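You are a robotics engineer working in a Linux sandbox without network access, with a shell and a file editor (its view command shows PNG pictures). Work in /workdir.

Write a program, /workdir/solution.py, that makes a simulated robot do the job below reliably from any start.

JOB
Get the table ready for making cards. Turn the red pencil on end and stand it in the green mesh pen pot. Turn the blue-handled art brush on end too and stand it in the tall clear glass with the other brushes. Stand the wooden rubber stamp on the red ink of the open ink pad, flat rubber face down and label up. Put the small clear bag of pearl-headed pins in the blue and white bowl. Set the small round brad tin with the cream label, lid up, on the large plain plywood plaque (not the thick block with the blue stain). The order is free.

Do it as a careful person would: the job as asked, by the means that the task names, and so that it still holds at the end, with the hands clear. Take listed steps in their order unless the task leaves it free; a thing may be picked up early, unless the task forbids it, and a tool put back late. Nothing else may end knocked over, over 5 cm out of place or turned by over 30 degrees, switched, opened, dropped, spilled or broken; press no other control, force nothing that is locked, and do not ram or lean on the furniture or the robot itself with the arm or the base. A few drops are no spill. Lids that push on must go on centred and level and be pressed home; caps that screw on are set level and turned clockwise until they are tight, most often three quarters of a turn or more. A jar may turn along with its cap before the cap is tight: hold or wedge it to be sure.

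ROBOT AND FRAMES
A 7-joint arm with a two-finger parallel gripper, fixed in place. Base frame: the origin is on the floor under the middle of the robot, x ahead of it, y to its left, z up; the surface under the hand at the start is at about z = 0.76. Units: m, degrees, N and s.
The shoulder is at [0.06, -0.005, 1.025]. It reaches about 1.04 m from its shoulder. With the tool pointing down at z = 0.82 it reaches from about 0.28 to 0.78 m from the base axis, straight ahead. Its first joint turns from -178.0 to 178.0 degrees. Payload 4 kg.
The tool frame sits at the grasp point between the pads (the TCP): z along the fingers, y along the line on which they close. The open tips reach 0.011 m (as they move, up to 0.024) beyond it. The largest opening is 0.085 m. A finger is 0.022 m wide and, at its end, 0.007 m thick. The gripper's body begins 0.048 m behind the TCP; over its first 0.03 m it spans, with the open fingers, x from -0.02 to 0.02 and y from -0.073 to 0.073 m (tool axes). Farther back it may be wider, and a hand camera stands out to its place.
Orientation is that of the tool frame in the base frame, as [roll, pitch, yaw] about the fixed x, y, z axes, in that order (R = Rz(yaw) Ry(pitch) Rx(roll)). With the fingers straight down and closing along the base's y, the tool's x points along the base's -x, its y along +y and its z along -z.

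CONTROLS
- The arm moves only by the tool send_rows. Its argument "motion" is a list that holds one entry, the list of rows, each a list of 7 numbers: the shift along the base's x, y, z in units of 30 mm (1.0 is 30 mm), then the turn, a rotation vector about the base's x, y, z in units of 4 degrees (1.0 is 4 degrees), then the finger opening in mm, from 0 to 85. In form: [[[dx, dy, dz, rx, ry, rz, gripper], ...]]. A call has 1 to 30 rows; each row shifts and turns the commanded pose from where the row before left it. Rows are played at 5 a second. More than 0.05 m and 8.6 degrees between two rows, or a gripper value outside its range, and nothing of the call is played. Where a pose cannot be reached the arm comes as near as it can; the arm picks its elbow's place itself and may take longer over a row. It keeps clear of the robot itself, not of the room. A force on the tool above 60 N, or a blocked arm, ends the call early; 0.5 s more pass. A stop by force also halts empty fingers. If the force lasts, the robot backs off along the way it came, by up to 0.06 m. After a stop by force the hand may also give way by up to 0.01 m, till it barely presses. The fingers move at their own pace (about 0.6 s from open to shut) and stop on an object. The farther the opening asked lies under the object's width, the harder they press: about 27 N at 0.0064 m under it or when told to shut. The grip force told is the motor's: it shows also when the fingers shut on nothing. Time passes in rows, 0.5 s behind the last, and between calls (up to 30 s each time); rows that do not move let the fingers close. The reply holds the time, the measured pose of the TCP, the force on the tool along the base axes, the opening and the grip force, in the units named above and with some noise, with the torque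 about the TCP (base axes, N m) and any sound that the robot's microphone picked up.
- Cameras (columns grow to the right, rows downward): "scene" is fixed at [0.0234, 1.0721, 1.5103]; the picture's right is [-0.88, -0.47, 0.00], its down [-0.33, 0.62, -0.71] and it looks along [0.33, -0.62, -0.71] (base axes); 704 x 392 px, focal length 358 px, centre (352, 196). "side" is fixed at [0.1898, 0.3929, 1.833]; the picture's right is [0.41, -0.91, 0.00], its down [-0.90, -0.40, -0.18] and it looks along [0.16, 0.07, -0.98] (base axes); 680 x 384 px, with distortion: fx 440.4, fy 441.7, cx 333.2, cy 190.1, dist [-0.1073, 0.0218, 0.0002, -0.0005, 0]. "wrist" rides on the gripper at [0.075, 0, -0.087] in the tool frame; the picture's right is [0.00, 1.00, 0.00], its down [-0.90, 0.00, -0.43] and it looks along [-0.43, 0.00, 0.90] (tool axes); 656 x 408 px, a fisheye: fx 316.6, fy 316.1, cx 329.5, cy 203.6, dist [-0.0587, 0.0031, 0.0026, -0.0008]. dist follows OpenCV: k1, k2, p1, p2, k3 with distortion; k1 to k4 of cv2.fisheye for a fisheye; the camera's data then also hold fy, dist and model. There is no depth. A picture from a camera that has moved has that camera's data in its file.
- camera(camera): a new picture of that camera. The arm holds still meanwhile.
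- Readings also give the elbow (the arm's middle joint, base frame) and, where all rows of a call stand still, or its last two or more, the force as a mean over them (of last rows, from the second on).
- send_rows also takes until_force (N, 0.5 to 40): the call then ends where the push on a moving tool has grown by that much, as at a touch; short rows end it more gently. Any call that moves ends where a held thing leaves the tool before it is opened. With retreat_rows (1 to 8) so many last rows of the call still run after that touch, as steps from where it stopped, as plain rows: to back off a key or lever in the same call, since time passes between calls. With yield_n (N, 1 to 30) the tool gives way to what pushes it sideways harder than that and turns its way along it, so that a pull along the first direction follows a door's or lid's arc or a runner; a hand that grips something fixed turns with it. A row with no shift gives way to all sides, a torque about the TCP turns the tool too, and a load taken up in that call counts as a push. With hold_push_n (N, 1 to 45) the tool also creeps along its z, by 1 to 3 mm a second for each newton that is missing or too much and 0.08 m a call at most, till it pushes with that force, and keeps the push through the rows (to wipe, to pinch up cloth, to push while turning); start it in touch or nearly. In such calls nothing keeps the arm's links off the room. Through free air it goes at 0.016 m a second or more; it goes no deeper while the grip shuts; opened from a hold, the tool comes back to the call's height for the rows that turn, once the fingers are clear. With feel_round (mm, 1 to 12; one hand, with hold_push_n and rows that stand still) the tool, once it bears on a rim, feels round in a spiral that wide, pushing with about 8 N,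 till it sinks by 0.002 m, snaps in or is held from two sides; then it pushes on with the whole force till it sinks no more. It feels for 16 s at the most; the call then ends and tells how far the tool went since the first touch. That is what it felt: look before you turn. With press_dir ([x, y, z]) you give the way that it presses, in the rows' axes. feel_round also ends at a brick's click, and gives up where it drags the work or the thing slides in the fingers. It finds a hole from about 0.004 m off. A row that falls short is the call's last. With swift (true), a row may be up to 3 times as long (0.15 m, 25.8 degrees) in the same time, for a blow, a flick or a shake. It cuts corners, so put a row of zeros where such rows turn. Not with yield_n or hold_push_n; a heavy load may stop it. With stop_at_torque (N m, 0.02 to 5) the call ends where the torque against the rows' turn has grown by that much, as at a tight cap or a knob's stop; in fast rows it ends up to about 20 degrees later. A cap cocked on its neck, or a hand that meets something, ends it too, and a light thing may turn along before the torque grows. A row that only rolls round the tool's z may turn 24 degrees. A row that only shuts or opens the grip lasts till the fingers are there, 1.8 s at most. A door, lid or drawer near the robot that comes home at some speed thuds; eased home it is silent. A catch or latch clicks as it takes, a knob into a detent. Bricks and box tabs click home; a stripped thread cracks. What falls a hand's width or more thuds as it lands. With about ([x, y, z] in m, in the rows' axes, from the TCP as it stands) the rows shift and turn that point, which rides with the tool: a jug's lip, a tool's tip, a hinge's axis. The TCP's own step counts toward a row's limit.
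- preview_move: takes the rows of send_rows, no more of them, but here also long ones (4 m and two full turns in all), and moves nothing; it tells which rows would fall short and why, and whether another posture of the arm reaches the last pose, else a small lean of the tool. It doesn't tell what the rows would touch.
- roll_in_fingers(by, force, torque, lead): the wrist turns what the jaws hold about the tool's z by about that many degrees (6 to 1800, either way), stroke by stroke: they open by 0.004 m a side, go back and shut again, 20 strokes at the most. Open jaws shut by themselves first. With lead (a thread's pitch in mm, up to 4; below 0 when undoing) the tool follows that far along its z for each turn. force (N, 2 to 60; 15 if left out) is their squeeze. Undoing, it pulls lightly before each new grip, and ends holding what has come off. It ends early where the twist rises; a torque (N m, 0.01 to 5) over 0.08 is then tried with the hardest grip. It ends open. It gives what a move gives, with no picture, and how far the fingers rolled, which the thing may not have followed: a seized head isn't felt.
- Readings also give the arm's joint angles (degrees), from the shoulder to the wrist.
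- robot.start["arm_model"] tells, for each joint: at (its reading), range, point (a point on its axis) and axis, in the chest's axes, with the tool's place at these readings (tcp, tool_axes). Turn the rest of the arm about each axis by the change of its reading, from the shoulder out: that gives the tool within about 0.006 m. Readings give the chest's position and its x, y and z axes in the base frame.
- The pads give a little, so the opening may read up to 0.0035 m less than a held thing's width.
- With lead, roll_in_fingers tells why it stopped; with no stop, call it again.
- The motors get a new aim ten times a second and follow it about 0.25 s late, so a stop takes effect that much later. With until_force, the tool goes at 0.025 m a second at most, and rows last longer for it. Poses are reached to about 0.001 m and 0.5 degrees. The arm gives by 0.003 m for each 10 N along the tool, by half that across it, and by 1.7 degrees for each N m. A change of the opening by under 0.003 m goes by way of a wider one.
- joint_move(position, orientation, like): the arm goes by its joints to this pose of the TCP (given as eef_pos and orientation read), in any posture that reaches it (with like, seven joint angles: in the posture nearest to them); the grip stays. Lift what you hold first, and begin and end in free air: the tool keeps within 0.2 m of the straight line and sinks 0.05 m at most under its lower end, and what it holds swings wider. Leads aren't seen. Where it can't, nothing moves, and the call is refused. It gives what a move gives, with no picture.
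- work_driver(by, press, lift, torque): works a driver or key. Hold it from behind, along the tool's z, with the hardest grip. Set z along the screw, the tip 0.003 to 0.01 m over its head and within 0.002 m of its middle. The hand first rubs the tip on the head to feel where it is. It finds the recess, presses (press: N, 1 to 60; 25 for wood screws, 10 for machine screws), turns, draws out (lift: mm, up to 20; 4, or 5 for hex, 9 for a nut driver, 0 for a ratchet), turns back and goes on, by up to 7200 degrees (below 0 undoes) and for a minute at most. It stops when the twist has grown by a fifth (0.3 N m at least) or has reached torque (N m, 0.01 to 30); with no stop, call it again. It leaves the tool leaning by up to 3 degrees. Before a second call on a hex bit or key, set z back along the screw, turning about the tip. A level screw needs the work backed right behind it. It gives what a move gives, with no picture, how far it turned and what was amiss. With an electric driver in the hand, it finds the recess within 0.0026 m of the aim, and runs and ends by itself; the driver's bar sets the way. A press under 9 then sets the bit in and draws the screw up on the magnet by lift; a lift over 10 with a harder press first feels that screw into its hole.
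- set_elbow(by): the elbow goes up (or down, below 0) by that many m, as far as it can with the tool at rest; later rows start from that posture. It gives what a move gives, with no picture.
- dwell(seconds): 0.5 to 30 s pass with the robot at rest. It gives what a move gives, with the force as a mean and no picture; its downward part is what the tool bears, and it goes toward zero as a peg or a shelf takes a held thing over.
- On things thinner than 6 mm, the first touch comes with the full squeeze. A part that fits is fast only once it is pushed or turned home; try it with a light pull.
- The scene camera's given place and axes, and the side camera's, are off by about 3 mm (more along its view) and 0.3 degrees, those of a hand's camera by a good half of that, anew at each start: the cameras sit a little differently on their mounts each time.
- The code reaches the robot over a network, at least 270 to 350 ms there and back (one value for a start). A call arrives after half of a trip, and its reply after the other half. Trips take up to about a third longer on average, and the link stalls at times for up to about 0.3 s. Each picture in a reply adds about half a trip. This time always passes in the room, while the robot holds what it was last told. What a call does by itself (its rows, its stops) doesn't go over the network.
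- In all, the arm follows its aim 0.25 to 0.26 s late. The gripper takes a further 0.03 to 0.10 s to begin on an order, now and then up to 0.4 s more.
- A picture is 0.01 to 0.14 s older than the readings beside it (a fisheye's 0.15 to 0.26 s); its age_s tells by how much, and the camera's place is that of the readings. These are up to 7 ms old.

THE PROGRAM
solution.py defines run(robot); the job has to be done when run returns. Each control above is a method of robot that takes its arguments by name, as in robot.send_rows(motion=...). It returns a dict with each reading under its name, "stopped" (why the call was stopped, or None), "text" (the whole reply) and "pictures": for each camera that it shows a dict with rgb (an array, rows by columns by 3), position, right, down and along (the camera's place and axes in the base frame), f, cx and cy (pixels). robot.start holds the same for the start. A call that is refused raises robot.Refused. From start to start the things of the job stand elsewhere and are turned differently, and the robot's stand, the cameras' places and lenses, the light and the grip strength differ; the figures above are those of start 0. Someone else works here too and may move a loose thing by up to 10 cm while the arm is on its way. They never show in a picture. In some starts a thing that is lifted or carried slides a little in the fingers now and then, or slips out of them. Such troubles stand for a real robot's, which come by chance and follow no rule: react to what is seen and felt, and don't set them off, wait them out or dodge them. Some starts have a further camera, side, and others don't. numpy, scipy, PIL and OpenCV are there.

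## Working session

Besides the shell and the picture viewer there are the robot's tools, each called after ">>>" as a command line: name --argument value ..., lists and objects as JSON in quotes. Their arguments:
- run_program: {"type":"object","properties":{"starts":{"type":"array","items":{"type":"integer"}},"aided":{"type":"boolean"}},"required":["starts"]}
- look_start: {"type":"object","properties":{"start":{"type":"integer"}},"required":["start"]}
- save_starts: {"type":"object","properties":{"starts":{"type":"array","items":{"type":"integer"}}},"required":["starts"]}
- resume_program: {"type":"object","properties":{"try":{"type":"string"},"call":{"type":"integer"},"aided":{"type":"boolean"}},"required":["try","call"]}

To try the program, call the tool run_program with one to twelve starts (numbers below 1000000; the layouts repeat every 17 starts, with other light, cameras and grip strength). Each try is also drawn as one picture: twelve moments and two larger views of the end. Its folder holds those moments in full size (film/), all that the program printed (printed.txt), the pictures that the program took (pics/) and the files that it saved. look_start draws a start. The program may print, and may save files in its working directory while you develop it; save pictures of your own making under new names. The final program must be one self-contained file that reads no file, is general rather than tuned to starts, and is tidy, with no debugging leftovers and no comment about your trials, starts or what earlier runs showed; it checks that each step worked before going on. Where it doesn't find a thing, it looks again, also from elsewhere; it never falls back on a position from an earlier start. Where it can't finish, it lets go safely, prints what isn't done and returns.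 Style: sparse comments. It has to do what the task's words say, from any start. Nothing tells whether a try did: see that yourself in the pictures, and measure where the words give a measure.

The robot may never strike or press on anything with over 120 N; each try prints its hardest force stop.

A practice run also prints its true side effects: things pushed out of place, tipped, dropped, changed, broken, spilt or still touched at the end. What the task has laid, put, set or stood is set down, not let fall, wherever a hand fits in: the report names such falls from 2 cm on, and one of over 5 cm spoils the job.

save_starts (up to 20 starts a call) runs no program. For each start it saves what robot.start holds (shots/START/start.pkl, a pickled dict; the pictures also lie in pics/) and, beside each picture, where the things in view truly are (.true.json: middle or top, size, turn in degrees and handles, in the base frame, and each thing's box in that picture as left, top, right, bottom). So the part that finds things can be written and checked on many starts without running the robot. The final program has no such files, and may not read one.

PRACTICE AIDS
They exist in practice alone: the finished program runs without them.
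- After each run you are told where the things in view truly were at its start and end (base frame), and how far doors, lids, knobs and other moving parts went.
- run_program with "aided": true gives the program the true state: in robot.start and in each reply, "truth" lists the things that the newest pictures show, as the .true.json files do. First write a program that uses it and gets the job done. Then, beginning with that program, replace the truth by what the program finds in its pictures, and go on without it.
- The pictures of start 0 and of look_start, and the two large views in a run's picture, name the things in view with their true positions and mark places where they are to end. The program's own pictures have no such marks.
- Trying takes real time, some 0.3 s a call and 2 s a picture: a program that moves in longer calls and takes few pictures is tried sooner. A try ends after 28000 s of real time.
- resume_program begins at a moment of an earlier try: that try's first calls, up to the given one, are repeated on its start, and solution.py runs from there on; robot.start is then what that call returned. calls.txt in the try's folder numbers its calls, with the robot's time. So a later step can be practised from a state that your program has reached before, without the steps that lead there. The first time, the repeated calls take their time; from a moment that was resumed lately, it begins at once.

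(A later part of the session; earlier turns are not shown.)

>>> run_program --starts '[314,322,323,324,325,326,327,328]' --aided false

```text
start 314: the program ran to its end; ended at 469 s after 227 calls; force stops 0; side effects: none; picture: runs/024_start314/film.png
truly, at the start (base frame, m): pencil middle [0.296, 0.193, 0.764], turned -117.0 degrees; pen pot middle [0.493, 0.244, 0.809], turned 91.0 degrees; art brush middle [0.394, 0.212, 0.765], turned -97.0 degrees; tall glass middle [0.619, 0.107, 0.835], turned 105.0 degrees; rubber stamp middle [0.479, 0.105, 0.774], turned 94.0 degrees; ink pad top [0.649, 0.222, 0.774], turned -94.0 degrees; bag of pearl pins middle [0.599, 0.368, 0.783], turned 159.0 degrees; cereal bowl middle [0.26, 0.756, 0.79], turned 147.0 degrees; round brad tin middle [0.606, 0.472, 0.769], turned -138.0 degrees; plywood plaque middle [0.275, 0.505, 0.764], turned -170.0 degrees; art brush middle [0.608, 0.09, 0.884], turned -161.0 degrees; art brush middle [0.6, 0.116, 0.886], turned 154.0 degrees; art brush middle [0.608, 0.125, 0.886], turned 123.0 degrees; cream mount board middle [0.5, 0.0, 0.761], turned -81.0 degrees; grey mount board middle [0.595, 0.0, 0.761], turned -97.0 degrees; plywood tag middle [0.5, -0.26, 0.762], turned -109.0 degrees
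truly, at the end (base frame, m): pencil middle [0.52, 0.26, 0.849], turned -158.0 degrees; pen pot middle [0.493, 0.244, 0.809], turned 91.0 degrees; art brush middle [0.638, 0.097, 0.886], turned -42.0 degrees; tall glass middle [0.619, 0.107, 0.835], turned 105.0 degrees; rubber stamp middle [0.649, 0.221, 0.788], turned -87.0 degrees; ink pad top [0.649, 0.222, 0.774], turned -94.0 degrees; bag of pearl pins middle [0.26, 0.756, 0.803], turned 165.0 degrees; cereal bowl middle [0.26, 0.756, 0.79], turned 146.0 degrees; round brad tin middle [0.274, 0.506, 0.778], turned -112.0 degrees; plywood plaque middle [0.275, 0.505, 0.764], turned -170.0 degrees; art brush middle [0.608, 0.125, 0.886], turned 123.0 degrees; art brush middle [0.6, 0.116, 0.886], turned 154.0 degrees; art brush middle [0.608, 0.09, 0.884], turned -161.0 degrees; ink pad middle [0.685, 0.219, 0.768], turned -94.0 degrees; mount board gift tag middle [0.78, 0.12, 0.761], turned -62.0 degrees; yarn pompom middle [0.804, 0.472, 0.917], turned -91.0 degrees
truly, parts that move: right chest buckle turns from 170 (shut) to 0 (open) degrees: 22 at the start, 22 to 22 on the way, 22 at the end; charm organiser right clip turns from 0 (shut) to 100 (open) degrees: -0 at the start, -0 to -0 on the way, -0 at the end; charm organiser left clip turns from 0 (shut) to 100 (open) degrees: -0 at the start, -0 to -0 on the way, -0 at the end; press lever turns from 0 (shut) to 95 (open) degrees: -0 at the start, -0 to -0 on the way, -0 at the end
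[9] stamp: a move was stopped (stopped in row 1: the held thing left the tool; the commanded pose is now the measured one)
[61] All five things are in their places.

start 322: the program ran to its end; ended at 497 s after 260 calls; force stops 0; side effects: none; picture: runs/024_start322/film.png
truly, at the start (base frame, m): pencil middle [0.301, 0.162, 0.764], turned -99.0 degrees; pen pot middle [0.542, 0.138, 0.809], turned -8.0 degrees; art brush middle [0.34, -0.028, 0.765], turned -169.0 degrees; tall glass middle [0.571, -0.084, 0.835], turned 127.0 degrees; rubber stamp middle [0.562, 0.018, 0.774], turned -49.0 degrees; ink pad top [0.807, 0.076, 0.774], turned 20.0 degrees; bag of pearl pins middle [0.455, 0.268, 0.783], turned -48.0 degrees; cereal bowl middle [0.458, 0.699, 0.79], turned -38.0 degrees; round brad tin middle [0.656, 0.272, 0.769], turned -138.0 degrees; plywood plaque middle [0.331, 0.499, 0.764], turned -9.0 degrees; brad tin lid middle [0.656, 0.272, 0.777], turned -138.0 degrees
truly, at the end (base frame, m): pencil middle [0.572, 0.149, 0.849], turned -171.0 degrees; pen pot middle [0.542, 0.138, 0.809], turned -8.0 degrees; art brush middle [0.59, -0.075, 0.885], turned 23.0 degrees; tall glass middle [0.571, -0.084, 0.835], turned 127.0 degrees; rubber stamp middle [0.807, 0.075, 0.788], turned -160.0 degrees; ink pad top [0.806, 0.076, 0.774], turned 20.0 degrees; bag of pearl pins middle [0.459, 0.699, 0.804], turned -36.0 degrees; cereal bowl middle [0.458, 0.698, 0.79], turned -38.0 degrees; round brad tin middle [0.331, 0.497, 0.778], turned -101.0 degrees; plywood plaque middle [0.331, 0.499, 0.764], turned -9.0 degrees; ink pad middle [0.794, 0.109, 0.768], turned 20.0 degrees; yarn pompom middle [0.854, 0.272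, 0.917], turned -91.0 degrees; right chest handle middle [0.905, 0.25, 0.895], turned to 70.0 degrees (shut -50.0, open 78.0); art brush middle [0.554, -0.072, 0.886], turned 145.0 degrees; mount board gift tag middle [0.83, -0.08, 0.761], turned -62.0 degrees; art brush middle [0.549, -0.083, 0.886], turned 176.0 degrees
truly, parts that move: charm organiser right clip turns from 0 (shut) to 100 (open) degrees: -0 at the start, -0 to -0 on the way, -0 at the end; charm organiser left clip turns from 0 (shut) to 100 (open) degrees: -0 at the start, -0 to -0 on the way, -0 at the end; right chest handle turns from -50 (shut) to 78 (open) degrees: 70 at the start, 70 to 70 on the way, 70 at the end; right chest buckle turns from 170 (shut) to 0 (open) degrees: 22 at the start, 22 to 22 on the way, 22 at the end; charm organiser lid turns from 0 (shut) to 165 (open) degrees: -0 at the start, -0 to -0 on the way, -0 at the end
[8] stamp: things have been moved
[68] All five things are in their places.

start 323: the program ran to its end; ended at 680 s after 342 calls; force stops 0; side effects: none; picture: runs/024_start323/film.png
truly, at the start (base frame, m): pencil middle [0.325, 0.491, 0.764], turned 104.0 degrees; pen pot middle [0.459, 0.439, 0.809], turned -123.0 degrees; art brush middle [0.364, 0.278, 0.765], turned 53.0 degrees; tall glass middle [0.625, 0.22, 0.835], turned 149.0 degrees; rubber stamp middle [0.513, 0.315, 0.774], turned -85.0 degrees; ink pad top [0.745, 0.423, 0.774], turned -170.0 degrees; bag of pearl pins middle [0.429, 0.625, 0.783], turned -104.0 degrees; cereal bowl middle [0.379, 0.755, 0.79], turned 4.0 degrees; round brad tin middle [0.606, 0.572, 0.769], turned -138.0 degrees; plywood plaque middle [0.228, 0.767, 0.764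], turned 171.0 degrees; art brush middle [0.605, 0.225, 0.886], turned 168.0 degrees; art brush middle [0.605, 0.213, 0.886], turned -161.0 degrees; art brush middle [0.629, 0.2, 0.884], turned -116.0 degrees
truly, at the end (base frame, m): pencil middle [0.481, 0.461, 0.85], turned -127.0 degrees; pen pot middle [0.459, 0.439, 0.809], turned -123.0 degrees; art brush middle [0.638, 0.236, 0.886], turned 43.0 degrees; tall glass middle [0.625, 0.22, 0.835], turned 149.0 degrees; rubber stamp middle [0.746, 0.425, 0.788], turned 10.0 degrees; ink pad top [0.745, 0.423, 0.774], turned -170.0 degrees; bag of pearl pins middle [0.379, 0.756, 0.804], turned -28.0 degrees; cereal bowl middle [0.379, 0.755, 0.79], turned 4.0 degrees; round brad tin middle [0.227, 0.766, 0.778], turned -107.0 degrees; plywood plaque middle [0.228, 0.767, 0.764], turned 171.0 degrees; ink pad middle [0.751, 0.388, 0.768], turned -170.0 degrees; art brush middle [0.605, 0.213, 0.886], turned -162.0 degrees; yarn pompom middle [0.804, 0.572, 0.917], turned -91.0 degrees; art brush middle [0.629, 0.2, 0.884], turned -116.0 degrees; right chest handle middle [0.855, 0.55, 0.895], turned to 70.0 degrees (shut -50.0, open 78.0); right chest buckle middle [0.783, 0.582, 0.812], turned to 22.0 degrees (shut 170.0, open 0.0)
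truly, parts that move: right chest buckle turns from 170 (shut) to 0 (open) degrees: 22 at the start, 22 to 22 on the way, 22 at the end; right chest handle turns from -50 (shut) to 78 (open) degrees: 70 at the start, 70 to 70 on the way, 70 at the end; charm organiser right clip turns from 0 (shut) to 100 (open) degrees: -0 at the start, -0 to -0 on the way, -0 at the end; press lever turns from 0 (shut) to 95 (open) degrees: -0 at the start, -0 to -0 on the way, -0 at the end; right lid strap turns from 0 (shut) to -100 (open) degrees: 88 at the start, 88 to 88 on the way, 88 at the end
[8] stamp: things have been moved
[47] brush: a move was stopped (stopped in row 22: the held thing left the tool; the commanded pose is now the measured one)
[68] pencil: a move was stopped (stopped in row 3: the held thing left the tool; the commanded pose is now the measured one)
[83] All five things are in their places.

start 324: the program ran to its end; ended at 468 s after 237 calls; force stops 0; side effects: none; picture: runs/024_start324/film.png
truly, at the start (base frame, m): pencil middle [0.249, 0.319, 0.764], turned 161.0 degrees; pen pot middle [0.463, 0.382, 0.809], turned 179.0 degrees; art brush middle [0.394, 0.182, 0.765], turned 85.0 degrees; tall glass middle [0.53, 0.155, 0.835], turned -138.0 degrees; rubber stamp middle [0.635, 0.406, 0.774], turned 28.0 degrees; ink pad top [0.762, 0.323, 0.774], turned -58.0 degrees; bag of pearl pins middle [0.494, 0.523, 0.783], turned 30.0 degrees; cereal bowl middle [0.406, 0.78, 0.79], turned -169.0 degrees; round brad tin middle [0.606, 0.522, 0.769], turned -138.0 degrees; plywood plaque middle [0.213, 0.427, 0.764], turned 86.0 degrees
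truly, at the end (base frame, m): pencil middle [0.479, 0.409, 0.849], turned 63.0 degrees; pen pot middle [0.463, 0.382, 0.809], turned 179.0 degrees; art brush middle [0.522, 0.175, 0.886], turned 105.0 degrees; tall glass middle [0.53, 0.155, 0.835], turned -138.0 degrees; rubber stamp middle [0.763, 0.323, 0.788], turned -58.0 degrees; ink pad top [0.762, 0.323, 0.774], turned -58.0 degrees; bag of pearl pins middle [0.406, 0.779, 0.804], turned -29.0 degrees; cereal bowl middle [0.406, 0.78, 0.79], turned -169.0 degrees; round brad tin middle [0.212, 0.426, 0.778], turned -111.0 degrees; plywood plaque middle [0.213, 0.427, 0.764], turned 86.0 degrees; ink pad middle [0.793, 0.342, 0.768], turned -58.0 degrees; art brush middle [0.55, 0.153, 0.884], turned -44.0 degrees; yarn pompom middle [0.804, 0.522, 0.917], turned -91.0 degrees; mount board gift tag middle [0.78, 0.17, 0.761], turned -62.0 degrees; art brush middle [0.531, 0.133, 0.886], turned -89.0 degrees; right chest handle middle [0.855, 0.5, 0.895], turned to 70.0 degrees (shut -50.0, open 78.0)
truly, parts that move: right chest handle turns from -50 (shut) to 78 (open) degrees: 70 at the start, 70 to 70 on the way, 70 at the end; right chest buckle turns from 170 (shut) to 0 (open) degrees: 22 at the start, 22 to 22 on the way, 22 at the end; charm organiser right clip turns from 0 (shut) to 100 (open) degrees: -0 at the start, -0 to -0 on the way, -0 at the end
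[50] DBG 19 [   0.419    0.351    1.047 -144.501  -42.      -0.   ] [   0.408    0.34     1.046 -144.2    -42.      -0.1  ] [ -67.  -10. -104.  119.  -21.   18. -168.] ["rm can: row 19 (row 19: the arm would meet the robot's body; short by 0.017 m and 0.0 degrees)"]
[61] All five things are in their places.

start 325: the program ran to its end; ended at 443 s after 238 calls; force stops 0; side effects: none; picture: runs/024_start325/film.png
truly, at the start (base frame, m): pencil middle [0.294, 0.394, 0.764], turned -28.0 degrees; pen pot middle [0.448, 0.391, 0.809], turned -117.0 degrees; art brush middle [0.303, 0.161, 0.765], turned -80.0 degrees; tall glass middle [0.537, 0.112, 0.835], turned 9.0 degrees; rubber stamp middle [0.441, 0.209, 0.774], turned 2.0 degrees; ink pad top [0.613, 0.294, 0.774], turned -135.0 degrees; bag of pearl pins middle [0.463, 0.573, 0.783], turned -80.0 degrees; cereal bowl middle [0.381, 0.771, 0.79], turned 63.0 degrees; round brad tin middle [0.606, 0.472, 0.769], turned -138.0 degrees; plywood plaque middle [0.369, 0.538, 0.764], turned -94.0 degrees; art brush middle [0.521, 0.124, 0.884], turned 103.0 degrees
truly, at the end (base frame, m): pencil middle [0.474, 0.408, 0.849], turned -142.0 degrees; pen pot middle [0.448, 0.391, 0.809], turned -117.0 degrees; art brush middle [0.527, 0.094, 0.885], turned -129.0 degrees; tall glass middle [0.537, 0.112, 0.835], turned 9.0 degrees; rubber stamp middle [0.613, 0.295, 0.788], turned 45.0 degrees; ink pad top [0.613, 0.294, 0.774], turned -135.0 degrees; bag of pearl pins middle [0.38, 0.773, 0.804], turned -24.0 degrees; cereal bowl middle [0.381, 0.771, 0.79], turned 63.0 degrees; round brad tin middle [0.369, 0.538, 0.778], turned -119.0 degrees; plywood plaque middle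 [0.369, 0.538, 0.764], turned -94.0 degrees; art brush middle [0.548, 0.13, 0.886], turned 58.0 degrees; art brush middle [0.556, 0.121, 0.886], turned 27.0 degrees; art brush middle [0.521, 0.124, 0.884], turned 103.0 degrees; ink pad middle [0.639, 0.269, 0.768], turned -135.0 degrees; single brad card middle [0.703, 0.468, 0.762], turned -81.0 degrees; yarn pompom middle [0.804, 0.472, 0.917], turned -91.0 degrees
truly, parts that move: charm organiser right clip turns from 0 (shut) to 100 (open) degrees: -0 at the start, -0 to -0 on the way, -0 at the end; charm organiser left clip turns from 0 (shut) to 100 (open) degrees: -0 at the start, -0 to -0 on the way, -0 at the end
[24] bag: things have been moved
[53] DBG 3 [   0.435    0.38     1.047 -142.75   -41.8     -0.3  ] [   0.408    0.358    1.046 -142.7    -41.5     -0.5  ] [ -71.  -12. -108.  116.  -27.   20. -162.] ["rm can: row 1 (row 1: the arm would meet the robot's body; short by 0.01 m and 0.0 degrees)"]
[53] DBG 4 [   0.435    0.38     1.047 -142.75   -41.8     -0.3  ] [   0.407    0.358    1.046 -142.7    -41.5     -0.5  ] [ -71.  -12. -108.  116.  -27.   20. -162.] ["rm can: row 2 (row 2: the arm would meet the robot's body; short by 0.011 m and 0.0 degrees)"]
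[53] pencil: the arm fell short
[65] All five things are in their places.

start 326: the program ran to its end; ended at 445 s after 234 calls; force stops 0; side effects: none; picture: runs/024_start326/film.png
truly, at the start (base frame, m): pencil middle [0.297, -0.148, 0.764], turned 99.0 degrees; pen pot middle [0.681, -0.045, 0.809], turned 2.0 degrees; art brush middle [0.506, 0.014, 0.765], turned -19.0 degrees; tall glass middle [0.806, -0.108, 0.835], turned 5.0 degrees; rubber stamp middle [0.587, -0.087, 0.774], turned -34.0 degrees; ink pad top [0.81, 0.07, 0.774], turned -179.0 degrees; bag of pearl pins middle [0.441, 0.273, 0.783], turned 173.0 degrees; cereal bowl middle [0.421, 0.63, 0.79], turned 2.0 degrees; round brad tin middle [0.706, 0.221, 0.769], turned -138.0 degrees; plywood plaque middle [0.461, 0.408, 0.764], turned -122.0 degrees; cream mount board middle [0.6, -0.25, 0.761], turned -81.0 degrees; art brush middle [0.791, -0.095, 0.884], turned 99.0 degrees
truly, at the end (base frame, m): pencil middle [0.713, -0.047, 0.85], turned 172.0 degrees; pen pot middle [0.681, -0.045, 0.809], turned 2.0 degrees; art brush middle [0.794, -0.126, 0.885], turned -127.0 degrees; tall glass middle [0.806, -0.108, 0.835], turned 5.0 degrees; rubber stamp middle [0.81, 0.073, 0.788], turned 0.0 degrees; ink pad top [0.81, 0.07, 0.774], turned -179.0 degrees; bag of pearl pins middle [0.422, 0.631, 0.804], turned -35.0 degrees; cereal bowl middle [0.421, 0.63, 0.79], turned 2.0 degrees; round brad tin middle [0.462, 0.408, 0.778], turned -111.0 degrees; plywood plaque middle [0.461, 0.408, 0.764], turned -122.0 degrees; art brush middle [0.791, -0.095, 0.884], turned 99.0 degrees; art brush middle [0.819, -0.091, 0.886], turned 54.0 degrees; art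 brush middle [0.825, -0.1, 0.886], turned 23.0 degrees; ink pad middle [0.81, 0.034, 0.768], turned -179.0 degrees; yarn pompom middle [0.904, 0.221, 0.917], turned -91.0 degrees; right chest handle middle [0.955, 0.2, 0.895], turned to 70.0 degrees (shut -50.0, open 78.0)
truly, parts that move: right chest buckle turns from 170 (shut) to 0 (open) degrees: 22 at the start, 22 to 22 on the way, 22 at the end; charm organiser right clip turns from 0 (shut) to 100 (open) degrees: -0 at the start, -0 to -0 on the way, -0 at the end; charm organiser lid turns from 0 (shut) to 165 (open) degrees: -0 at the start, -0 to -0 on the way, -0 at the end; charm organiser left clip turns from 0 (shut) to 100 (open) degrees: -0 at the start, -0 to -0 on the way, -0 at the end; right chest handle turns from -50 (shut) to 78 (open) degrees: 70 at the start, 70 to 70 on the way, 70 at the end; press lever turns from 0 (shut) to 95 (open) degrees: -0 at the start, -0 to -0 on the way, -0 at the end
[61] All five things are in their places.

start 327: the program ran to its end; ended at 594 s after 294 calls; force stops 0; side effects: none; picture: runs/024_start327/film.png
truly, at the start (base frame, m): pencil middle [0.394, 0.301, 0.764], turned 78.0 degrees; pen pot middle [0.49, 0.306, 0.809], turned -93.0 degrees; art brush middle [0.318, 0.285, 0.765], turned 84.0 degrees; tall glass middle [0.516, 0.131, 0.835], turned -82.0 degrees; rubber stamp middle [0.47, 0.22, 0.774], turned -90.0 degrees; ink pad top [0.676, 0.279, 0.774], turned 93.0 degrees; bag of pearl pins middle [0.485, 0.437, 0.783], turned 115.0 degrees; cereal bowl middle [0.386, 0.697, 0.79], turned 166.0 degrees; round brad tin middle [0.606, 0.472, 0.769], turned -138.0 degrees; plywood plaque middle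 [0.236, 0.52, 0.764], turned -79.0 degrees
truly, at the end (base frame, m): pencil middle [0.52, 0.321, 0.85], turned -152.0 degrees; pen pot middle [0.491, 0.306, 0.809], turned -93.0 degrees; art brush middle [0.496, 0.134, 0.885], turned 173.0 degrees; tall glass middle [0.516, 0.131, 0.835], turned -82.0 degrees; rubber stamp middle [0.678, 0.28, 0.788], turned 93.0 degrees; ink pad top [0.676, 0.279, 0.774], turned 93.0 degrees; bag of pearl pins middle [0.385, 0.699, 0.804], turned -27.0 degrees; cereal bowl middle [0.386, 0.697, 0.79], turned 167.0 degrees; round brad tin middle [0.235, 0.518, 0.778], turned -108.0 degrees; plywood plaque middle [0.236, 0.52, 0.764], turned -79.0 degrees; art brush middle [0.529, 0.146, 0.884], turned 13.0 degrees; art brush middle [0.534, 0.119, 0.886], turned -33.0 degrees; art brush middle [0.525, 0.112, 0.886], turned -64.0 degrees; ink pad middle [0.64, 0.277, 0.768], turned 93.0 degrees; yarn pompom middle [0.804, 0.472, 0.917], turned -91.0 degrees; mount board gift tag middle [0.78, 0.12, 0.761], turned -62.0 degrees
truly, parts that move: charm organiser right clip turns from 0 (shut) to 100 (open) degrees: -0 at the start, -0 to -0 on the way, -0 at the end
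[9] stamp: the fingers missed the stamp
[63] pencil: things have been moved
[75] All five things are in their places.

start 328: the program ran to its end; ended at 492 s after 251 calls; force stops 0; side effects: none; picture: runs/024_start328/film.png
truly, at the start (base frame, m): pencil middle [0.241, 0.18, 0.764], turned 57.0 degrees; pen pot middle [0.443, 0.402, 0.809], turned 40.0 degrees; art brush middle [0.354, 0.451, 0.765], turned 98.0 degrees; tall glass middle [0.607, 0.176, 0.835], turned -158.0 degrees; rubber stamp middle [0.498, 0.211, 0.774], turned -78.0 degrees; ink pad top [0.632, 0.314, 0.774], turned -82.0 degrees; bag of pearl pins middle [0.491, 0.559, 0.783], turned -78.0 degrees; cereal bowl middle [0.248, 0.882, 0.79], turned -175.0 degrees; round brad tin middle [0.606, 0.522, 0.769], turned -138.0 degrees; plywood plaque middle [0.271, 0.705, 0.764], turned 124.0 degrees
truly, at the end (base frame, m): pencil middle [0.467, 0.423, 0.849], turned 53.0 degrees; pen pot middle [0.443, 0.402, 0.809], turned 40.0 degrees; art brush middle [0.602, 0.196, 0.885], turned 103.0 degrees; tall glass middle [0.607, 0.176, 0.835], turned -158.0 degrees; rubber stamp middle [0.632, 0.316, 0.788], turned -82.0 degrees; ink pad top [0.632, 0.314, 0.774], turned -81.0 degrees; bag of pearl pins middle [0.248, 0.884, 0.804], turned -17.0 degrees; cereal bowl middle [0.248, 0.882, 0.79], turned -174.0 degrees; round brad tin middle [0.27, 0.704, 0.778], turned -108.0 degrees; plywood plaque middle [0.271, 0.705, 0.764], turned 124.0 degrees; art brush middle [0.591, 0.163, 0.886], turned -140.0 degrees; art brush middle [0.625, 0.167, 0.884], turned -64.0 degrees; art brush middle [0.6, 0.155, 0.886], turned -109.0 degrees; ink pad middle [0.668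, 0.319, 0.768], turned -81.0 degrees; yarn pompom middle [0.804, 0.522, 0.917], turned -91.0 degrees; single brad card middle [0.703, 0.518, 0.762], turned -81.0 degrees
truly, parts that move: charm organiser right clip turns from 0 (shut) to 100 (open) degrees: -0 at the start, -0 to -0 on the way, -0 at the end; charm organiser left clip turns from 0 (shut) to 100 (open) degrees: -0 at the start, -0 to -0 on the way, -0 at the end
[12] stamp: things have been moved
[66] All five things are in their places.
```

```bash
cd /workdir; ls; ls runs | tail -20; wc -l src/*; cat build.sh
```

```text
build.sh
build_aided.sh
camtrue.pkl
data.py
dbg.py
dev.txt
ev.py
layouts.py
mock.py
mont.py
pics
runs
shots
solution.py
src
src_bak1
src_bak2
src_bak3
src_bak4
src_bak5
src_bak6
start0
sub.py
t1.py
t10.py
t11.py
t12.py
t13.py
t14.py
t15.py
t16.py
t17.py
t18.py
t19.py
t2.py
t20.py
t21.py
t22.py
t23.py
t24.py
t25.py
t26.py
t27.py
t28.py
t29.py
t3.py
t30.py
t31.py
t32.py
t33.py
t34.py
t35.py
t36.py
t37.py
t38.py
t39.py
t4.py
t40.py
t41.py
t42.py
t43.py
t44.py
t45.py
t46.py
t47.py
t48.py
t49.py
t5.py
t50.py
t51.py
t52.py
t53.py
t54.py
t55.py
t6.py
t6b.py
t7.py
t8.py
t9.py
v
vis.py
022_start313
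022_start314
022_start315
022_start316
023_start314
023_start315
023_start317
023_start318
023_start319
023_start320
023_start321
023_start322
024_start314
024_start322
024_start323
024_start324
024_start325
024_start326
024_start327
024_start328
  377 src/a_geometry.py
  143 src/b_view.py
  431 src/c_eyes.py
  121 src/c_things.py
   89 src/d_pilot.py
  178 src/e_plan.py
  475 src/f_job.py
   25 src/x_dev.py
   32 src/x_fallen_probe.py
    8 src/x_probe.py
   44 src/x_truth_eyes.py
 1923 total
#!/bin/bash
# build.sh dev | final
cd /workdir
F="src/a_geometry.py src/b_view.py src/c_things.py src/c_eyes.py src/d_pilot.py src/e_plan.py src/f_job.py"
if [ "$1" = dev ]; then cat $F src/x_dev.py > solution.py; else cat $F | grep -v '# dev$' > solution.py; fi
python3 -c "import solution" && wc -l solution.py && date
```

```bash
cd /workdir; cat src/f_job.py
```

```text
# ---------------------------------------------------------------- the job

# Two rounds of views over the whole table: the camera's x and y, its head and its tilt.
SURVEYS = [[viewpoint((x, y, 1.22), head, tilt) for x, y, head, tilt in views] for views in (
    ((0.33, 0.62, 90, 28), (0.38, 0.34, 90, 28), (0.4, 0.06, 90, 28), (0.42, -0.2, 70, 28), (0.62, 0.0, 20, 28),
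     (0.56, 0.36, 40, 28)),
    ((0.42, 0.66, 55, 35), (0.22, 0.56, 70, 20), (0.5, 0.46, 40, 38), (0.38, 0.24, 35, 14), (0.58, 0.18, 20, 38),
     (0.46, -0.08, 0, 18)))]


class Hand:
    """Gets the hand, with what it holds, about the table and has it look at things."""

    def __init__(self, robot):
        self.pilot = Pilot(robot)
        self.eyes = Eyes(robot, self.pilot)
        self.things = self.eyes.things
        self.hold = None
        self.far = 0.6
        self.missed = np.zeros((0, 6))
        self.surveys = cycle(SURVEYS)

    def obstacles(self, *but, margin=MARGIN):
        return Obstacles((thing for name, thing in self.things.items() if name not in but), margin)

    def room(self):
        hold = self.hold
        balls = np.vstack([hand_balls(hold.width), hold.balls()]) if hold else hand_balls(self.pilot.aim)
        return Room(balls, self.obstacles(hold and hold.name), self.far)

    def go_straight(self, goal, then):
        pilot = self.pilot
        routes = self.room().routes(pilot.pose, pilot.near(goal))
        if not routes:
            return False
        wholes = [route + [np.r_[p[:3], route[-1][3] + wrap(p[3] - route[-1][3]), p[4:]] for p in then]
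                  for route in routes]
        asked = Counter()
        for i in np.argsort(pilot.arm.room_along(pilot.q, wholes) < 0, kind="stable"):
            way = round(routes[i][-1][3])
            asked[way] += 1
            if asked[way] <= 3 and pilot.reaches(wholes[i][1:]):
                pilot.follow(sampled(routes[i], *((0.03, 6.0) if self.hold else (0.045, 8.0))))
                return True
        return False

    def go_by_swing(self, goal, then):
        pilot = self.pilot
        for leave, legs in islice(self.room().swings(pilot.arm, pilot.pose, pilot.q, goal, then), 6):
            if pilot.reaches([pilot.near(leave)]):
                pilot.move(leave)
                print('     swing', len(legs))  # dev
                if pilot.jump(*legs[0]):
                    if not all(pilot.jump(*leg) for leg in legs[1:]):
                        raise FellShort("a change of posture was refused")
                    pilot.move(goal)
                    return True
                if np.linalg.norm(pilot.pose[:3] - leave[:3]) > 0.01:
                    break
        return False

    def ease(self):
        """Takes joints that are near their limits away from them, and tells whether it did."""
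        pilot = self.pilot
        if pilot.arm.room(pilot.q) < 10:
            for goal in self.room().steps(pilot.arm, pilot.pose, pilot.q)[:8]:
                if pilot.reaches([goal]):
                    print('     ease', (goal - pilot.pose).round(3))  # dev
                    pilot.move(goal, step=0.015)
                    return True
        return False

    def reach(self, options):
        """Goes clear of all known things to the start of the best option that the arm gets to; returns that option."""
        choices = []
        for option in options:
            if option.cost < options[0].cost + 3 and all(
                    np.abs(wrap(option.poses[0, 3:] - other.poses[0, 3:])).max() > 20 for other in choices):
                choices.append(option)
        for _ in range(4):
            with suppress(FellShort):
                for go, option in product((self.go_straight, self.go_by_swing), choices[:4]):
                    if go(option.poses[0], option.poses[1:]):
                        # With its shoulder turned backward, the arm would soon run into a joint limit.
                        if abs(self.pilot.q[0]) > np.radians(135):
                            print('     unwind', np.degrees(self.pilot.q).round())  # dev
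                            if not self.go_by_swing(option.poses[0], option.poses[1:]):
                                self.pilot.move(option.poses[0])
                        return option
                if not self.ease():
                    break
        self.missed = np.vstack([self.missed] + [option.poses[0] for option in choices[:4]])
        raise NoWay("the arm finds no clear way")

    def rate(self, options, name, target=None, hold=None, margin=MARGIN):
        """Keeps the options that are in reach and leave the hand room, the best first."""
        if not options:
            return []
        arm = self.pilot.arm
        _, postures, rooms = arm.postures(np.swapaxes([option.poses for option in options], 0, 1))
        others = self.obstacles(name, target, margin=margin)
        own = Obstacles([self.things[target]] if target in ("bowl", "glass", "pot") else [])
        kept = []
        for option, room, forearm in zip(options, rooms, arm.forearm(postures)):
            if room < 3:
                continue
            balls, hover = hand_balls(option.opening), option.poses[:1]
            gap = min(clearance(option.poses, balls, others).min(), others.gaps(forearm).min() - 0.06)
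            if hold:
                gap = min(gap, clearance(hover, hold.balls(), others)[0], lowest(hover, hold.balls())[0] - TABLE)
            if gap < 0.002:
                continue
            close = clearance(sampled(option.poses, 0.02), balls, own).min() if own.trees else 1.0
            if own.trees and name in LENGTH and hold:
                close = min(close, clearance(sampled(option.poses[:3], 0.01), hold.balls(), own).min() + 0.004)
            beyond = max(0, to_base(option.poses[-1], balls[:, :3])[:, 0].max() - self.far)
            cost = max(0, 15 - room) / 6 + 130 * max(0, 0.02 - gap) + 200 * max(0, 0.015 - close) + 10 * beyond
            cost += 3 * (np.abs(wrap(self.missed - hover)) < [0.01, 0.01, 0.01, 10, 10, 10]).all(1).sum()
            if close > -0.01:
                kept.append(replace(option, cost=option.cost + cost))
        return sorted(kept, key=lambda option: option.cost)

    def check_hold(self):
        """Notes where the held thing has slipped out of the fingers, if it has."""
        hold = self.hold
        if hold and self.pilot.width < 0.0025:
            place, matrix = hold.frame(self.pilot.pose)
            self.things[hold.name] = Thing(hold.form, np.r_[place[:2], TABLE], bearing(matrix[:, 0]))
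            self.eyes.dropped.add(hold.name)
            self.hold = None
            raise Trouble(f"the {hold.name} has slipped out of the fingers")

    def look(self):
        """A picture, and the same without what the held thing hides."""
        self.check_hold()
        view = self.eyes.look()
        return view, view.behind(self.hold.points(self.pilot.pose)) if self.hold else view

    def look_from(self, options):
        self.reach(options)
        if not self.hold and self.pilot.width < OPEN - 0.004:
            self.pilot.fingers(OPEN)
        return self.look()[1]

    def survey(self, names):
        """Looks over the whole table for the things, a second time from elsewhere for those not found."""
        for poses in islice(self.surveys, 2):
            views = []
            for pose in poses:
                options = [Option(shifted(pose, rise * UP)[None], OPEN, 10 * rise) for rise in (0, 0.06, 0.12)]
                with suppress(NoWay):
                    views.append(self.look_from(self.rate(options, self.hold and self.hold.name, hold=self.hold)
                                                or options[:not self.hold]))
            first = views and self.eyes.unfit is None
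            if first:
                self.eyes.calibrate(views)
            far = self.far + 0.1 if "pad" in self.things else 1.0
            names = [name for name in names if not (views and self.eyes.find(name, views, far))]
            self.far = max([self.far] + [thing.at[0] for thing in self.things.values()])
            if first:
                self.eyes.chart(views)
            if not names:
                return
        raise Trouble(f"not found: {', '.join(names)}")

    def inspect(self, name, count=1):
        """Finds a thing from close by, trying other sides and then the whole table; returns `count` views of it."""
        held, lost = self.hold and self.hold.name, name not in self.things
        for _ in range(3):
            if lost:
                self.survey([name])
            options = self.rate(viewpoints(self.things[name], self.eyes.tall(name)), held, hold=self.hold)
            views, moved = [], None
            while options and len(views) < 3 and moved is None:
                view = self.look_from(options)
                self.eyes.watch(view, name, held)
                views.append(view)
                options = [option for option in options
                           if np.linalg.norm(to_base(option.poses[0], CAMERA[None])[0, :2] - view.position[:2]) > 0.08]
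                if len(views) >= count or not options:
                    moved = self.eyes.refresh(name, views[-count:], anew=True)
            lost = moved is None
            if not lost and np.linalg.norm(self.things[name].at - view.position) < 0.6 and moved < 0.04:
                return views[-count:]
        raise Trouble(f"the {name} cannot be made out")


class Job(Hand):
    """Takes each thing, brings it to its place and checks that it is there."""

    def __init__(self, robot):
        super().__init__(robot)
        self.trusting = False
        self.brought = set()

    def ways_to_place(self, hold):
        target = self.things[PLACE[hold.name]]
        return self.rate(placings(hold, target), hold.name, target.name, hold)

    def best_grip(self, thing, onward):
        """The grip that serves best both for taking the thing and for placing it; `onward` keeps the placing costs."""
        best, seat = None, PLACE[thing.name] if thing.at[2] > TABLE + 0.004 else None
        for grip in self.rate(grips(thing), thing.name, seat):
            if best and grip.cost > best.cost:
                break
            kind = (thing.form, round(grip.poses[-1, 4]), grip.width)
            if thing.form in ROLLED:
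                onward[kind] = 0.0
            if kind not in onward:
                ways = self.ways_to_place(Hold.taking(thing, grip.poses[-1], grip.width))
                onward[kind] = ways[0].cost if ways else np.inf
            if grip.cost + onward[kind] < (best.cost if best else np.inf):
                best = replace(grip, cost=grip.cost + onward[kind])
        return best

    def confirm(self, name, view, slack):
        """Checks that the view shows the thing where it was thought to be, and the others too."""
        moved = self.eyes.refresh(name, [view])
        others = self.eyes.watch(view, name, self.hold and self.hold.name)
        if moved is None and not self.trusting and not self.eyes.hidden(name, view):
            raise Trouble(f"the {name} is not seen where it was")
        if others and not self.trusting or (moved or 0) > slack:
            raise Trouble("things have been moved")

    def take(self, name, grip):
        pilot, planned = self.pilot, Hold.taking(self.things[name], grip.poses[-1], grip.width)
        askew = self.things[name].yaw - grip.poses[-1, 3]
        pilot.aim = grip.opening
        self.reach([grip])
        self.confirm(name, self.look()[1], 0.02)
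        pose = planned.pose_for(np.zeros(3), self.things[name].at, spin(self.things[name].yaw))
        try:
            pilot.move(above(pose, 0.035, 0.035))
            if pilot.feel(above(pose, 0.012, 0.012), 6.0):
                raise Trouble(f"the fingers met something over the {name}")
            self.confirm(name, self.look()[1], 0.012)
            if name in LENGTH:
                if (pilot.land(pose, 3.0) or 0) > 0.005:
                    raise Trouble(f"the fingers met something beside the {name}")
                pilot.move(shifted(pilot.pose, 0.0008 * UP))
            elif pilot.feel(pose, 6.0) and pilot.pose[2] > pose[2] + 0.005:
                raise Trouble(f"the fingers met something beside the {name}")
            self.confirm(name, self.look()[1], 0.012)
            pilot.fingers(0.0, 4)
            print('     width', name, pilot.width, pilot.force, 'tilt', pilot.pose[4].round(1))  # dev
            if abs(pilot.width - grip.width) > (0.02 if name == "bag" else 0.005):
                raise Trouble(f"the fingers missed the {name}")
        except Trouble:
            pilot.fingers(grip.opening, 2)
            pilot.move(above(pilot.pose, 0.015, 0.03), above(pilot.pose), step=0.015)
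            raise
        # The closing pads have turned the thing parallel to them and centred it.
        self.hold = Hold.taking(replace(self.things[name], yaw=pilot.pose[3] + askew), pilot.pose, grip.width)
        self.hold.at[1] = planned.at[1]
        pilot.move(shifted(pilot.pose, 0.012 * UP), step=0.006)
        pilot.move(shifted(pilot.pose, 0.04 * UP), step=0.015)
        self.check_hold()

    def aligned(self, way):
        """The way, corrected by a new look at the place and at how a rod sits in the fingers."""
        hold, (whole, rest) = self.hold, self.look()
        target = self.things[PLACE[hold.name]]
        if hold.name in LENGTH:
            foot = to_base(whole.pose, hold.place(foot_of(hold)[None]))[0]
            if Obstacles([target]).gaps(line(whole.position, foot)).min() > 0.01:
                self.hold = regripped(whole, hold)
                rest = whole.behind(self.hold.points(whole.pose))
        self.confirm(target.name, rest, 0.018)
        if np.linalg.norm(self.hold.points(way.poses[0]) - hold.points(way.poses[0]), axis=1).max() > 0.02:
            raise Trouble(f"the {hold.name} has slid in the fingers")
        poses = [self.hold.pose_for(np.zeros(3), *hold.frame(pose)) for pose in way.poses]
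        return replace(way, poses=shifted(poses, self.things[target.name].at - target.at))

    def release(self, opening):
        hold = self.hold
        place, matrix = hold.frame(self.pilot.pose)
        self.pilot.fingers(opening, 4)
        self.things[hold.name], self.hold = Thing(hold.form, place, bearing(matrix[:, 0])), None
        self.things[hold.name].at[2] = self.eyes.seated(hold.name, np.r_[place[:2], TABLE, 0][None])[0, 2]

    def set_down(self, way, on_target=False):
        pilot, name = self.pilot, self.hold.name
        if on_target:
            way = self.aligned(way)
            pilot.move(way.poses[0])
        try:
            early = pilot.feel(way.poses[1], 4.0)
            if on_target and not early:
                way = self.aligned(way)
                pilot.move(way.poses[1])
            height = pilot.land(way.poses[2], 3.0)
            print('     landed', name, height)  # dev
            if height is None or height > 0.02:
                raise Trouble(f"the {name} did not come to rest where it should")
            if on_target:
                self.confirm(PLACE[name], self.look()[1], 0.012)
            self.check_hold()
        except Trouble:
            pilot.move(shifted(pilot.pose, (way.poses[0, 2] - pilot.pose[2]) * UP), step=0.015)
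            raise
        self.release(way.opening)
        pilot.move(above(pilot.pose, 0.01, 0.02), above(pilot.pose, 0.04, 0.07), step=0.015)

    def stand(self, way):
        pilot, name = self.pilot, self.hold.name
        way = self.aligned(way)
        try:
            for stage in (1, 2):
                pilot.move(way.poses[stage], step=0.015)
                way = self.aligned(way)
            pilot.move(way.poses[2])
            if pilot.feel(way.poses[3], 2.5):
                raise Trouble(f"the {name} met something at the mouth of the {PLACE[name]}")
            way = self.aligned(way)
            height = pilot.land(way.poses[4], 2.5)
            print('     landed', name, height)  # dev
            if height is None or height > 0.02:
                raise Trouble(f"the {name} did not come to rest in the {PLACE[name]}")
            self.confirm(PLACE[name], self.look()[1], 0.012)
        except Trouble:
            pilot.move(shifted(pilot.pose, max(0, way.poses[2, 2] - pilot.pose[2]) * UP), way.poses[1], step=0.012)
            raise
        holder = self.things[PLACE[name]]
        holder.contents = np.vstack([holder.contents, self.hold.points(pilot.pose) - holder.at])
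        self.release(way.opening)
        del self.things[name]
        with suppress(FellShort):
            pilot.move(shifted(pilot.pose, 0.07 * UP), step=0.01)

    def study(self, target):
        """Looks at a thing's place from close by; for the glass, also at where the brushes stand in it."""
        views = self.inspect(target, 3 if target == "glass" else 1)
        if target == "glass":
            self.things[target].contents = brushes_in(views, self.things[target])

    def deliver(self, name):
        """Brings the held thing to its place, and finds that place anew if it is not as expected."""
        for tries in range(4):
            self.trusting = tries > 1
            way = self.reach(self.ways_to_place(self.hold))
            self.brought.add(name)
            print('   way', way.poses[-1].round(3), round(way.cost, 2), np.degrees(self.pilot.q).round())  # dev
            try:
                return self.stand(way) if name in LENGTH else self.set_down(way, on_target=True)
            except Trouble as trouble:
                if not self.hold:
                    raise
                print(f"{name}: {trouble}")
                self.pilot.fingers(0.0)
                self.check_hold()
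                self.study(PLACE[name])
        raise Trouble(f"the {name} could not be put in its place")

    def free_spots(self, thing):
        """The thing at other spots and turns where the table is bare, with their costs, the nearest first."""
        others, spots = self.obstacles(thing.name), []
        for dx, dy, turn in product(np.linspace(-0.24, 0.24, 9), np.linspace(-0.24, 0.24, 9), range(-180, 180, 30)):
            moved = replace(thing, at=np.r_[thing.at[:2] + [dx, dy], TABLE], yaw=thing.yaw + turn)
            if moved.at[0] < self.far - 0.08 and self.eyes.bare(moved) and others.gaps(moved.points()).min() > 0.03:
                spots.append((4 * np.hypot(dx, dy) + abs(turn) / 200, moved))
        return sorted(spots, key=lambda spot: spot[0])

    def shift(self, name, limit, onward):
        """Lays a thing down on a free spot, if taking it from there costs less than `limit` in all."""
        thing, best = self.things[name], None
        firsts = (self.rate(grips(thing, flat=True), name) or self.rate(cramped_grips(thing), name, margin=0.003))[:5]
        for cost, moved in self.free_spots(thing)[:250 * bool(firsts)]:
            if best and cost + firsts[0].cost + min(onward.values()) > limit - 0.3:
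                break
            second = self.best_grip(moved, onward)
            for first in firsts:
                if second and cost + first.cost + second.cost < limit:
                    hold = Hold.taking(thing, first.poses[-1], first.width)
                    ways = settings(hold, moved.at, [moved.yaw], cost + first.cost + second.cost)
                    ways = self.rate(ways, name, hold=hold)
                    if ways and ways[0].cost < limit:
                        best, limit = (first, moved), ways[0].cost
        if best:
            first, moved = best
            print('   shift', name, round(limit, 2), (moved.spot() - thing.spot()).round(3), round(first.cost, 2))  # dev
            self.take(name, first)
            self.set_down(self.reach(settings(self.hold, moved.at, [moved.yaw])))
        return best is not None

    def put_back(self):
        """Sets the held thing down where it was taken or on a bare spot; failing that, right below the hand."""
        thing = self.things[self.hold.name]
        spots = [(0.0, thing)] + self.free_spots(thing)[:60]
        with suppress(Trouble):
            ways = [way for cost, spot in spots for way in settings(self.hold, spot.at, [spot.yaw], cost)]
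            self.set_down(self.reach(self.rate(ways, thing.name, hold=self.hold)))
        if self.hold:
            with suppress(Trouble):
                self.pilot.feel(np.r_[self.pilot.pose[:2], TABLE, self.pilot.pose[3:]], 3.0)
            self.release(min(OPEN, self.hold.width + 0.016))
            self.pilot.move(above(self.pilot.pose))

    def recover(self):
        """Gets the hand empty after a step that went wrong."""
        with suppress(Trouble):
            if self.hold:
                self.pilot.fingers(0.0)
                self.check_hold()
                self.put_back()

    def bring(self, name):
        if name == "brush" or PLACE[name] not in self.things:
            self.study(PLACE[name])
        self.inspect(name)
        onward = {}
        grip = self.best_grip(self.things[name], onward)
        fair = 5.0 if name == "bag" else 3.5
        if (grip is None or grip.cost > fair) and self.shift(name, grip.cost - 0.5 if grip else np.inf, onward):
            self.inspect(name)
            grip = self.best_grip(self.things[name], onward)
        if grip is None:
            raise NoWay(f"there is no room to take the {name} and bring it to its place")
        print('   grip', name, grip.poses[-1].round(3), round(grip.cost, 2), self.pilot.time)  # dev
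        self.take(name, grip)
        if self.hold.form in ROLLED:
            self.hold = self.hold.rolled()
            self.things[name].form = self.hold.form
            self.put_back()
        else:
            self.deliver(name)
            self.eyes.dropped.discard(name)

    def in_place(self, name):
        thing, target = self.things.get(name), self.things.get(PLACE[name])
        if thing and target and name not in self.brought and np.linalg.norm(thing.at - target.at) > 0.1:
            return False
        if name in self.eyes.dropped and name not in LENGTH and not self.trusting:
            return False
        views = self.inspect(PLACE[name])
        if name in ("stamp", "tin"):
            if name not in self.things or self.eyes.refresh(name, views) is None:
                self.inspect(name)
            return self.eyes.rests_on(name)
        return (self.eyes.shows_inside(name, views[0])
                or any(self.eyes.shows_inside(name, view) for view in self.inspect(PLACE[name], 3)))

    def settle(self, name):
        """Works at a thing till it is seen in its place, and tells whether it is."""
        for tries in range(7):
            self.trusting = tries > 2
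            if tries == 3:
                with suppress(Trouble):
                    self.survey([name])
            try:
                if self.in_place(name):
                    return True
                if tries < 6:
                    self.bring(name)
            except Trouble as trouble:
                print(f"{name}: {trouble}")
                self.recover()
        return False


def run(robot):
    job = Job(robot)
    dev_start(job)  # dev
    with suppress(Trouble):
        job.survey(list(HEIGHT))
    for name in PLACE:
        job.settle(name)
    left = [name for name in reversed(PLACE) if not job.settle(name)]
    with suppress(Trouble):
        job.pilot.move(shifted(job.pilot.pose, 0.05 * UP))
    for name in left:
        print(f"Not done: the {name} is not in its place at the {PLACE[name]}.")
    if not left:
        print("All five things are in their places.")
```

```bash
cd /workdir; for s in 324 325 327; do echo == $s; ls runs/024_start$s; cat runs/024_start$s/printed.txt | cut -c1-220 | head -90; done; grep -c "unwind\|ease\|shift" runs/024*/printed.txt
```

```text
== 324
calls.txt
dev.txt
film
film.png
pics
printed.txt
solution.py
views.json
[50] DBG 19 [   0.419    0.351    1.047 -144.501  -42.      -0.   ] [   0.408    0.34     1.046 -144.2    -42.      -0.1  ] [ -67.  -10. -104.  119.  -21.   18. -168.] ["rm can: row 19 (row 19: the arm would meet the rob
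[61] All five things are in their places.
== 325
calls.txt
dev.txt
film
film.png
pics
printed.txt
solution.py
views.json
[24] bag: things have been moved
[53] DBG 3 [   0.435    0.38     1.047 -142.75   -41.8     -0.3  ] [   0.408    0.358    1.046 -142.7    -41.5     -0.5  ] [ -71.  -12. -108.  116.  -27.   20. -162.] ["rm can: row 1 (row 1: the arm would meet the robot'
[53] DBG 4 [   0.435    0.38     1.047 -142.75   -41.8     -0.3  ] [   0.407    0.358    1.046 -142.7    -41.5     -0.5  ] [ -71.  -12. -108.  116.  -27.   20. -162.] ["rm can: row 2 (row 2: the arm would meet the robot'
[53] pencil: the arm fell short
[65] All five things are in their places.
== 327
calls.txt
dev.txt
film
film.png
pics
printed.txt
solution.py
views.json
[9] stamp: the fingers missed the stamp
[63] pencil: things have been moved
[75] All five things are in their places.
runs/024_start314/printed.txt:0
runs/024_start322/printed.txt:0
runs/024_start323/printed.txt:0
runs/024_start324/printed.txt:0
runs/024_start325/printed.txt:0
runs/024_start326/printed.txt:0
runs/024_start327/printed.txt:0
runs/024_start328/printed.txt:0
```

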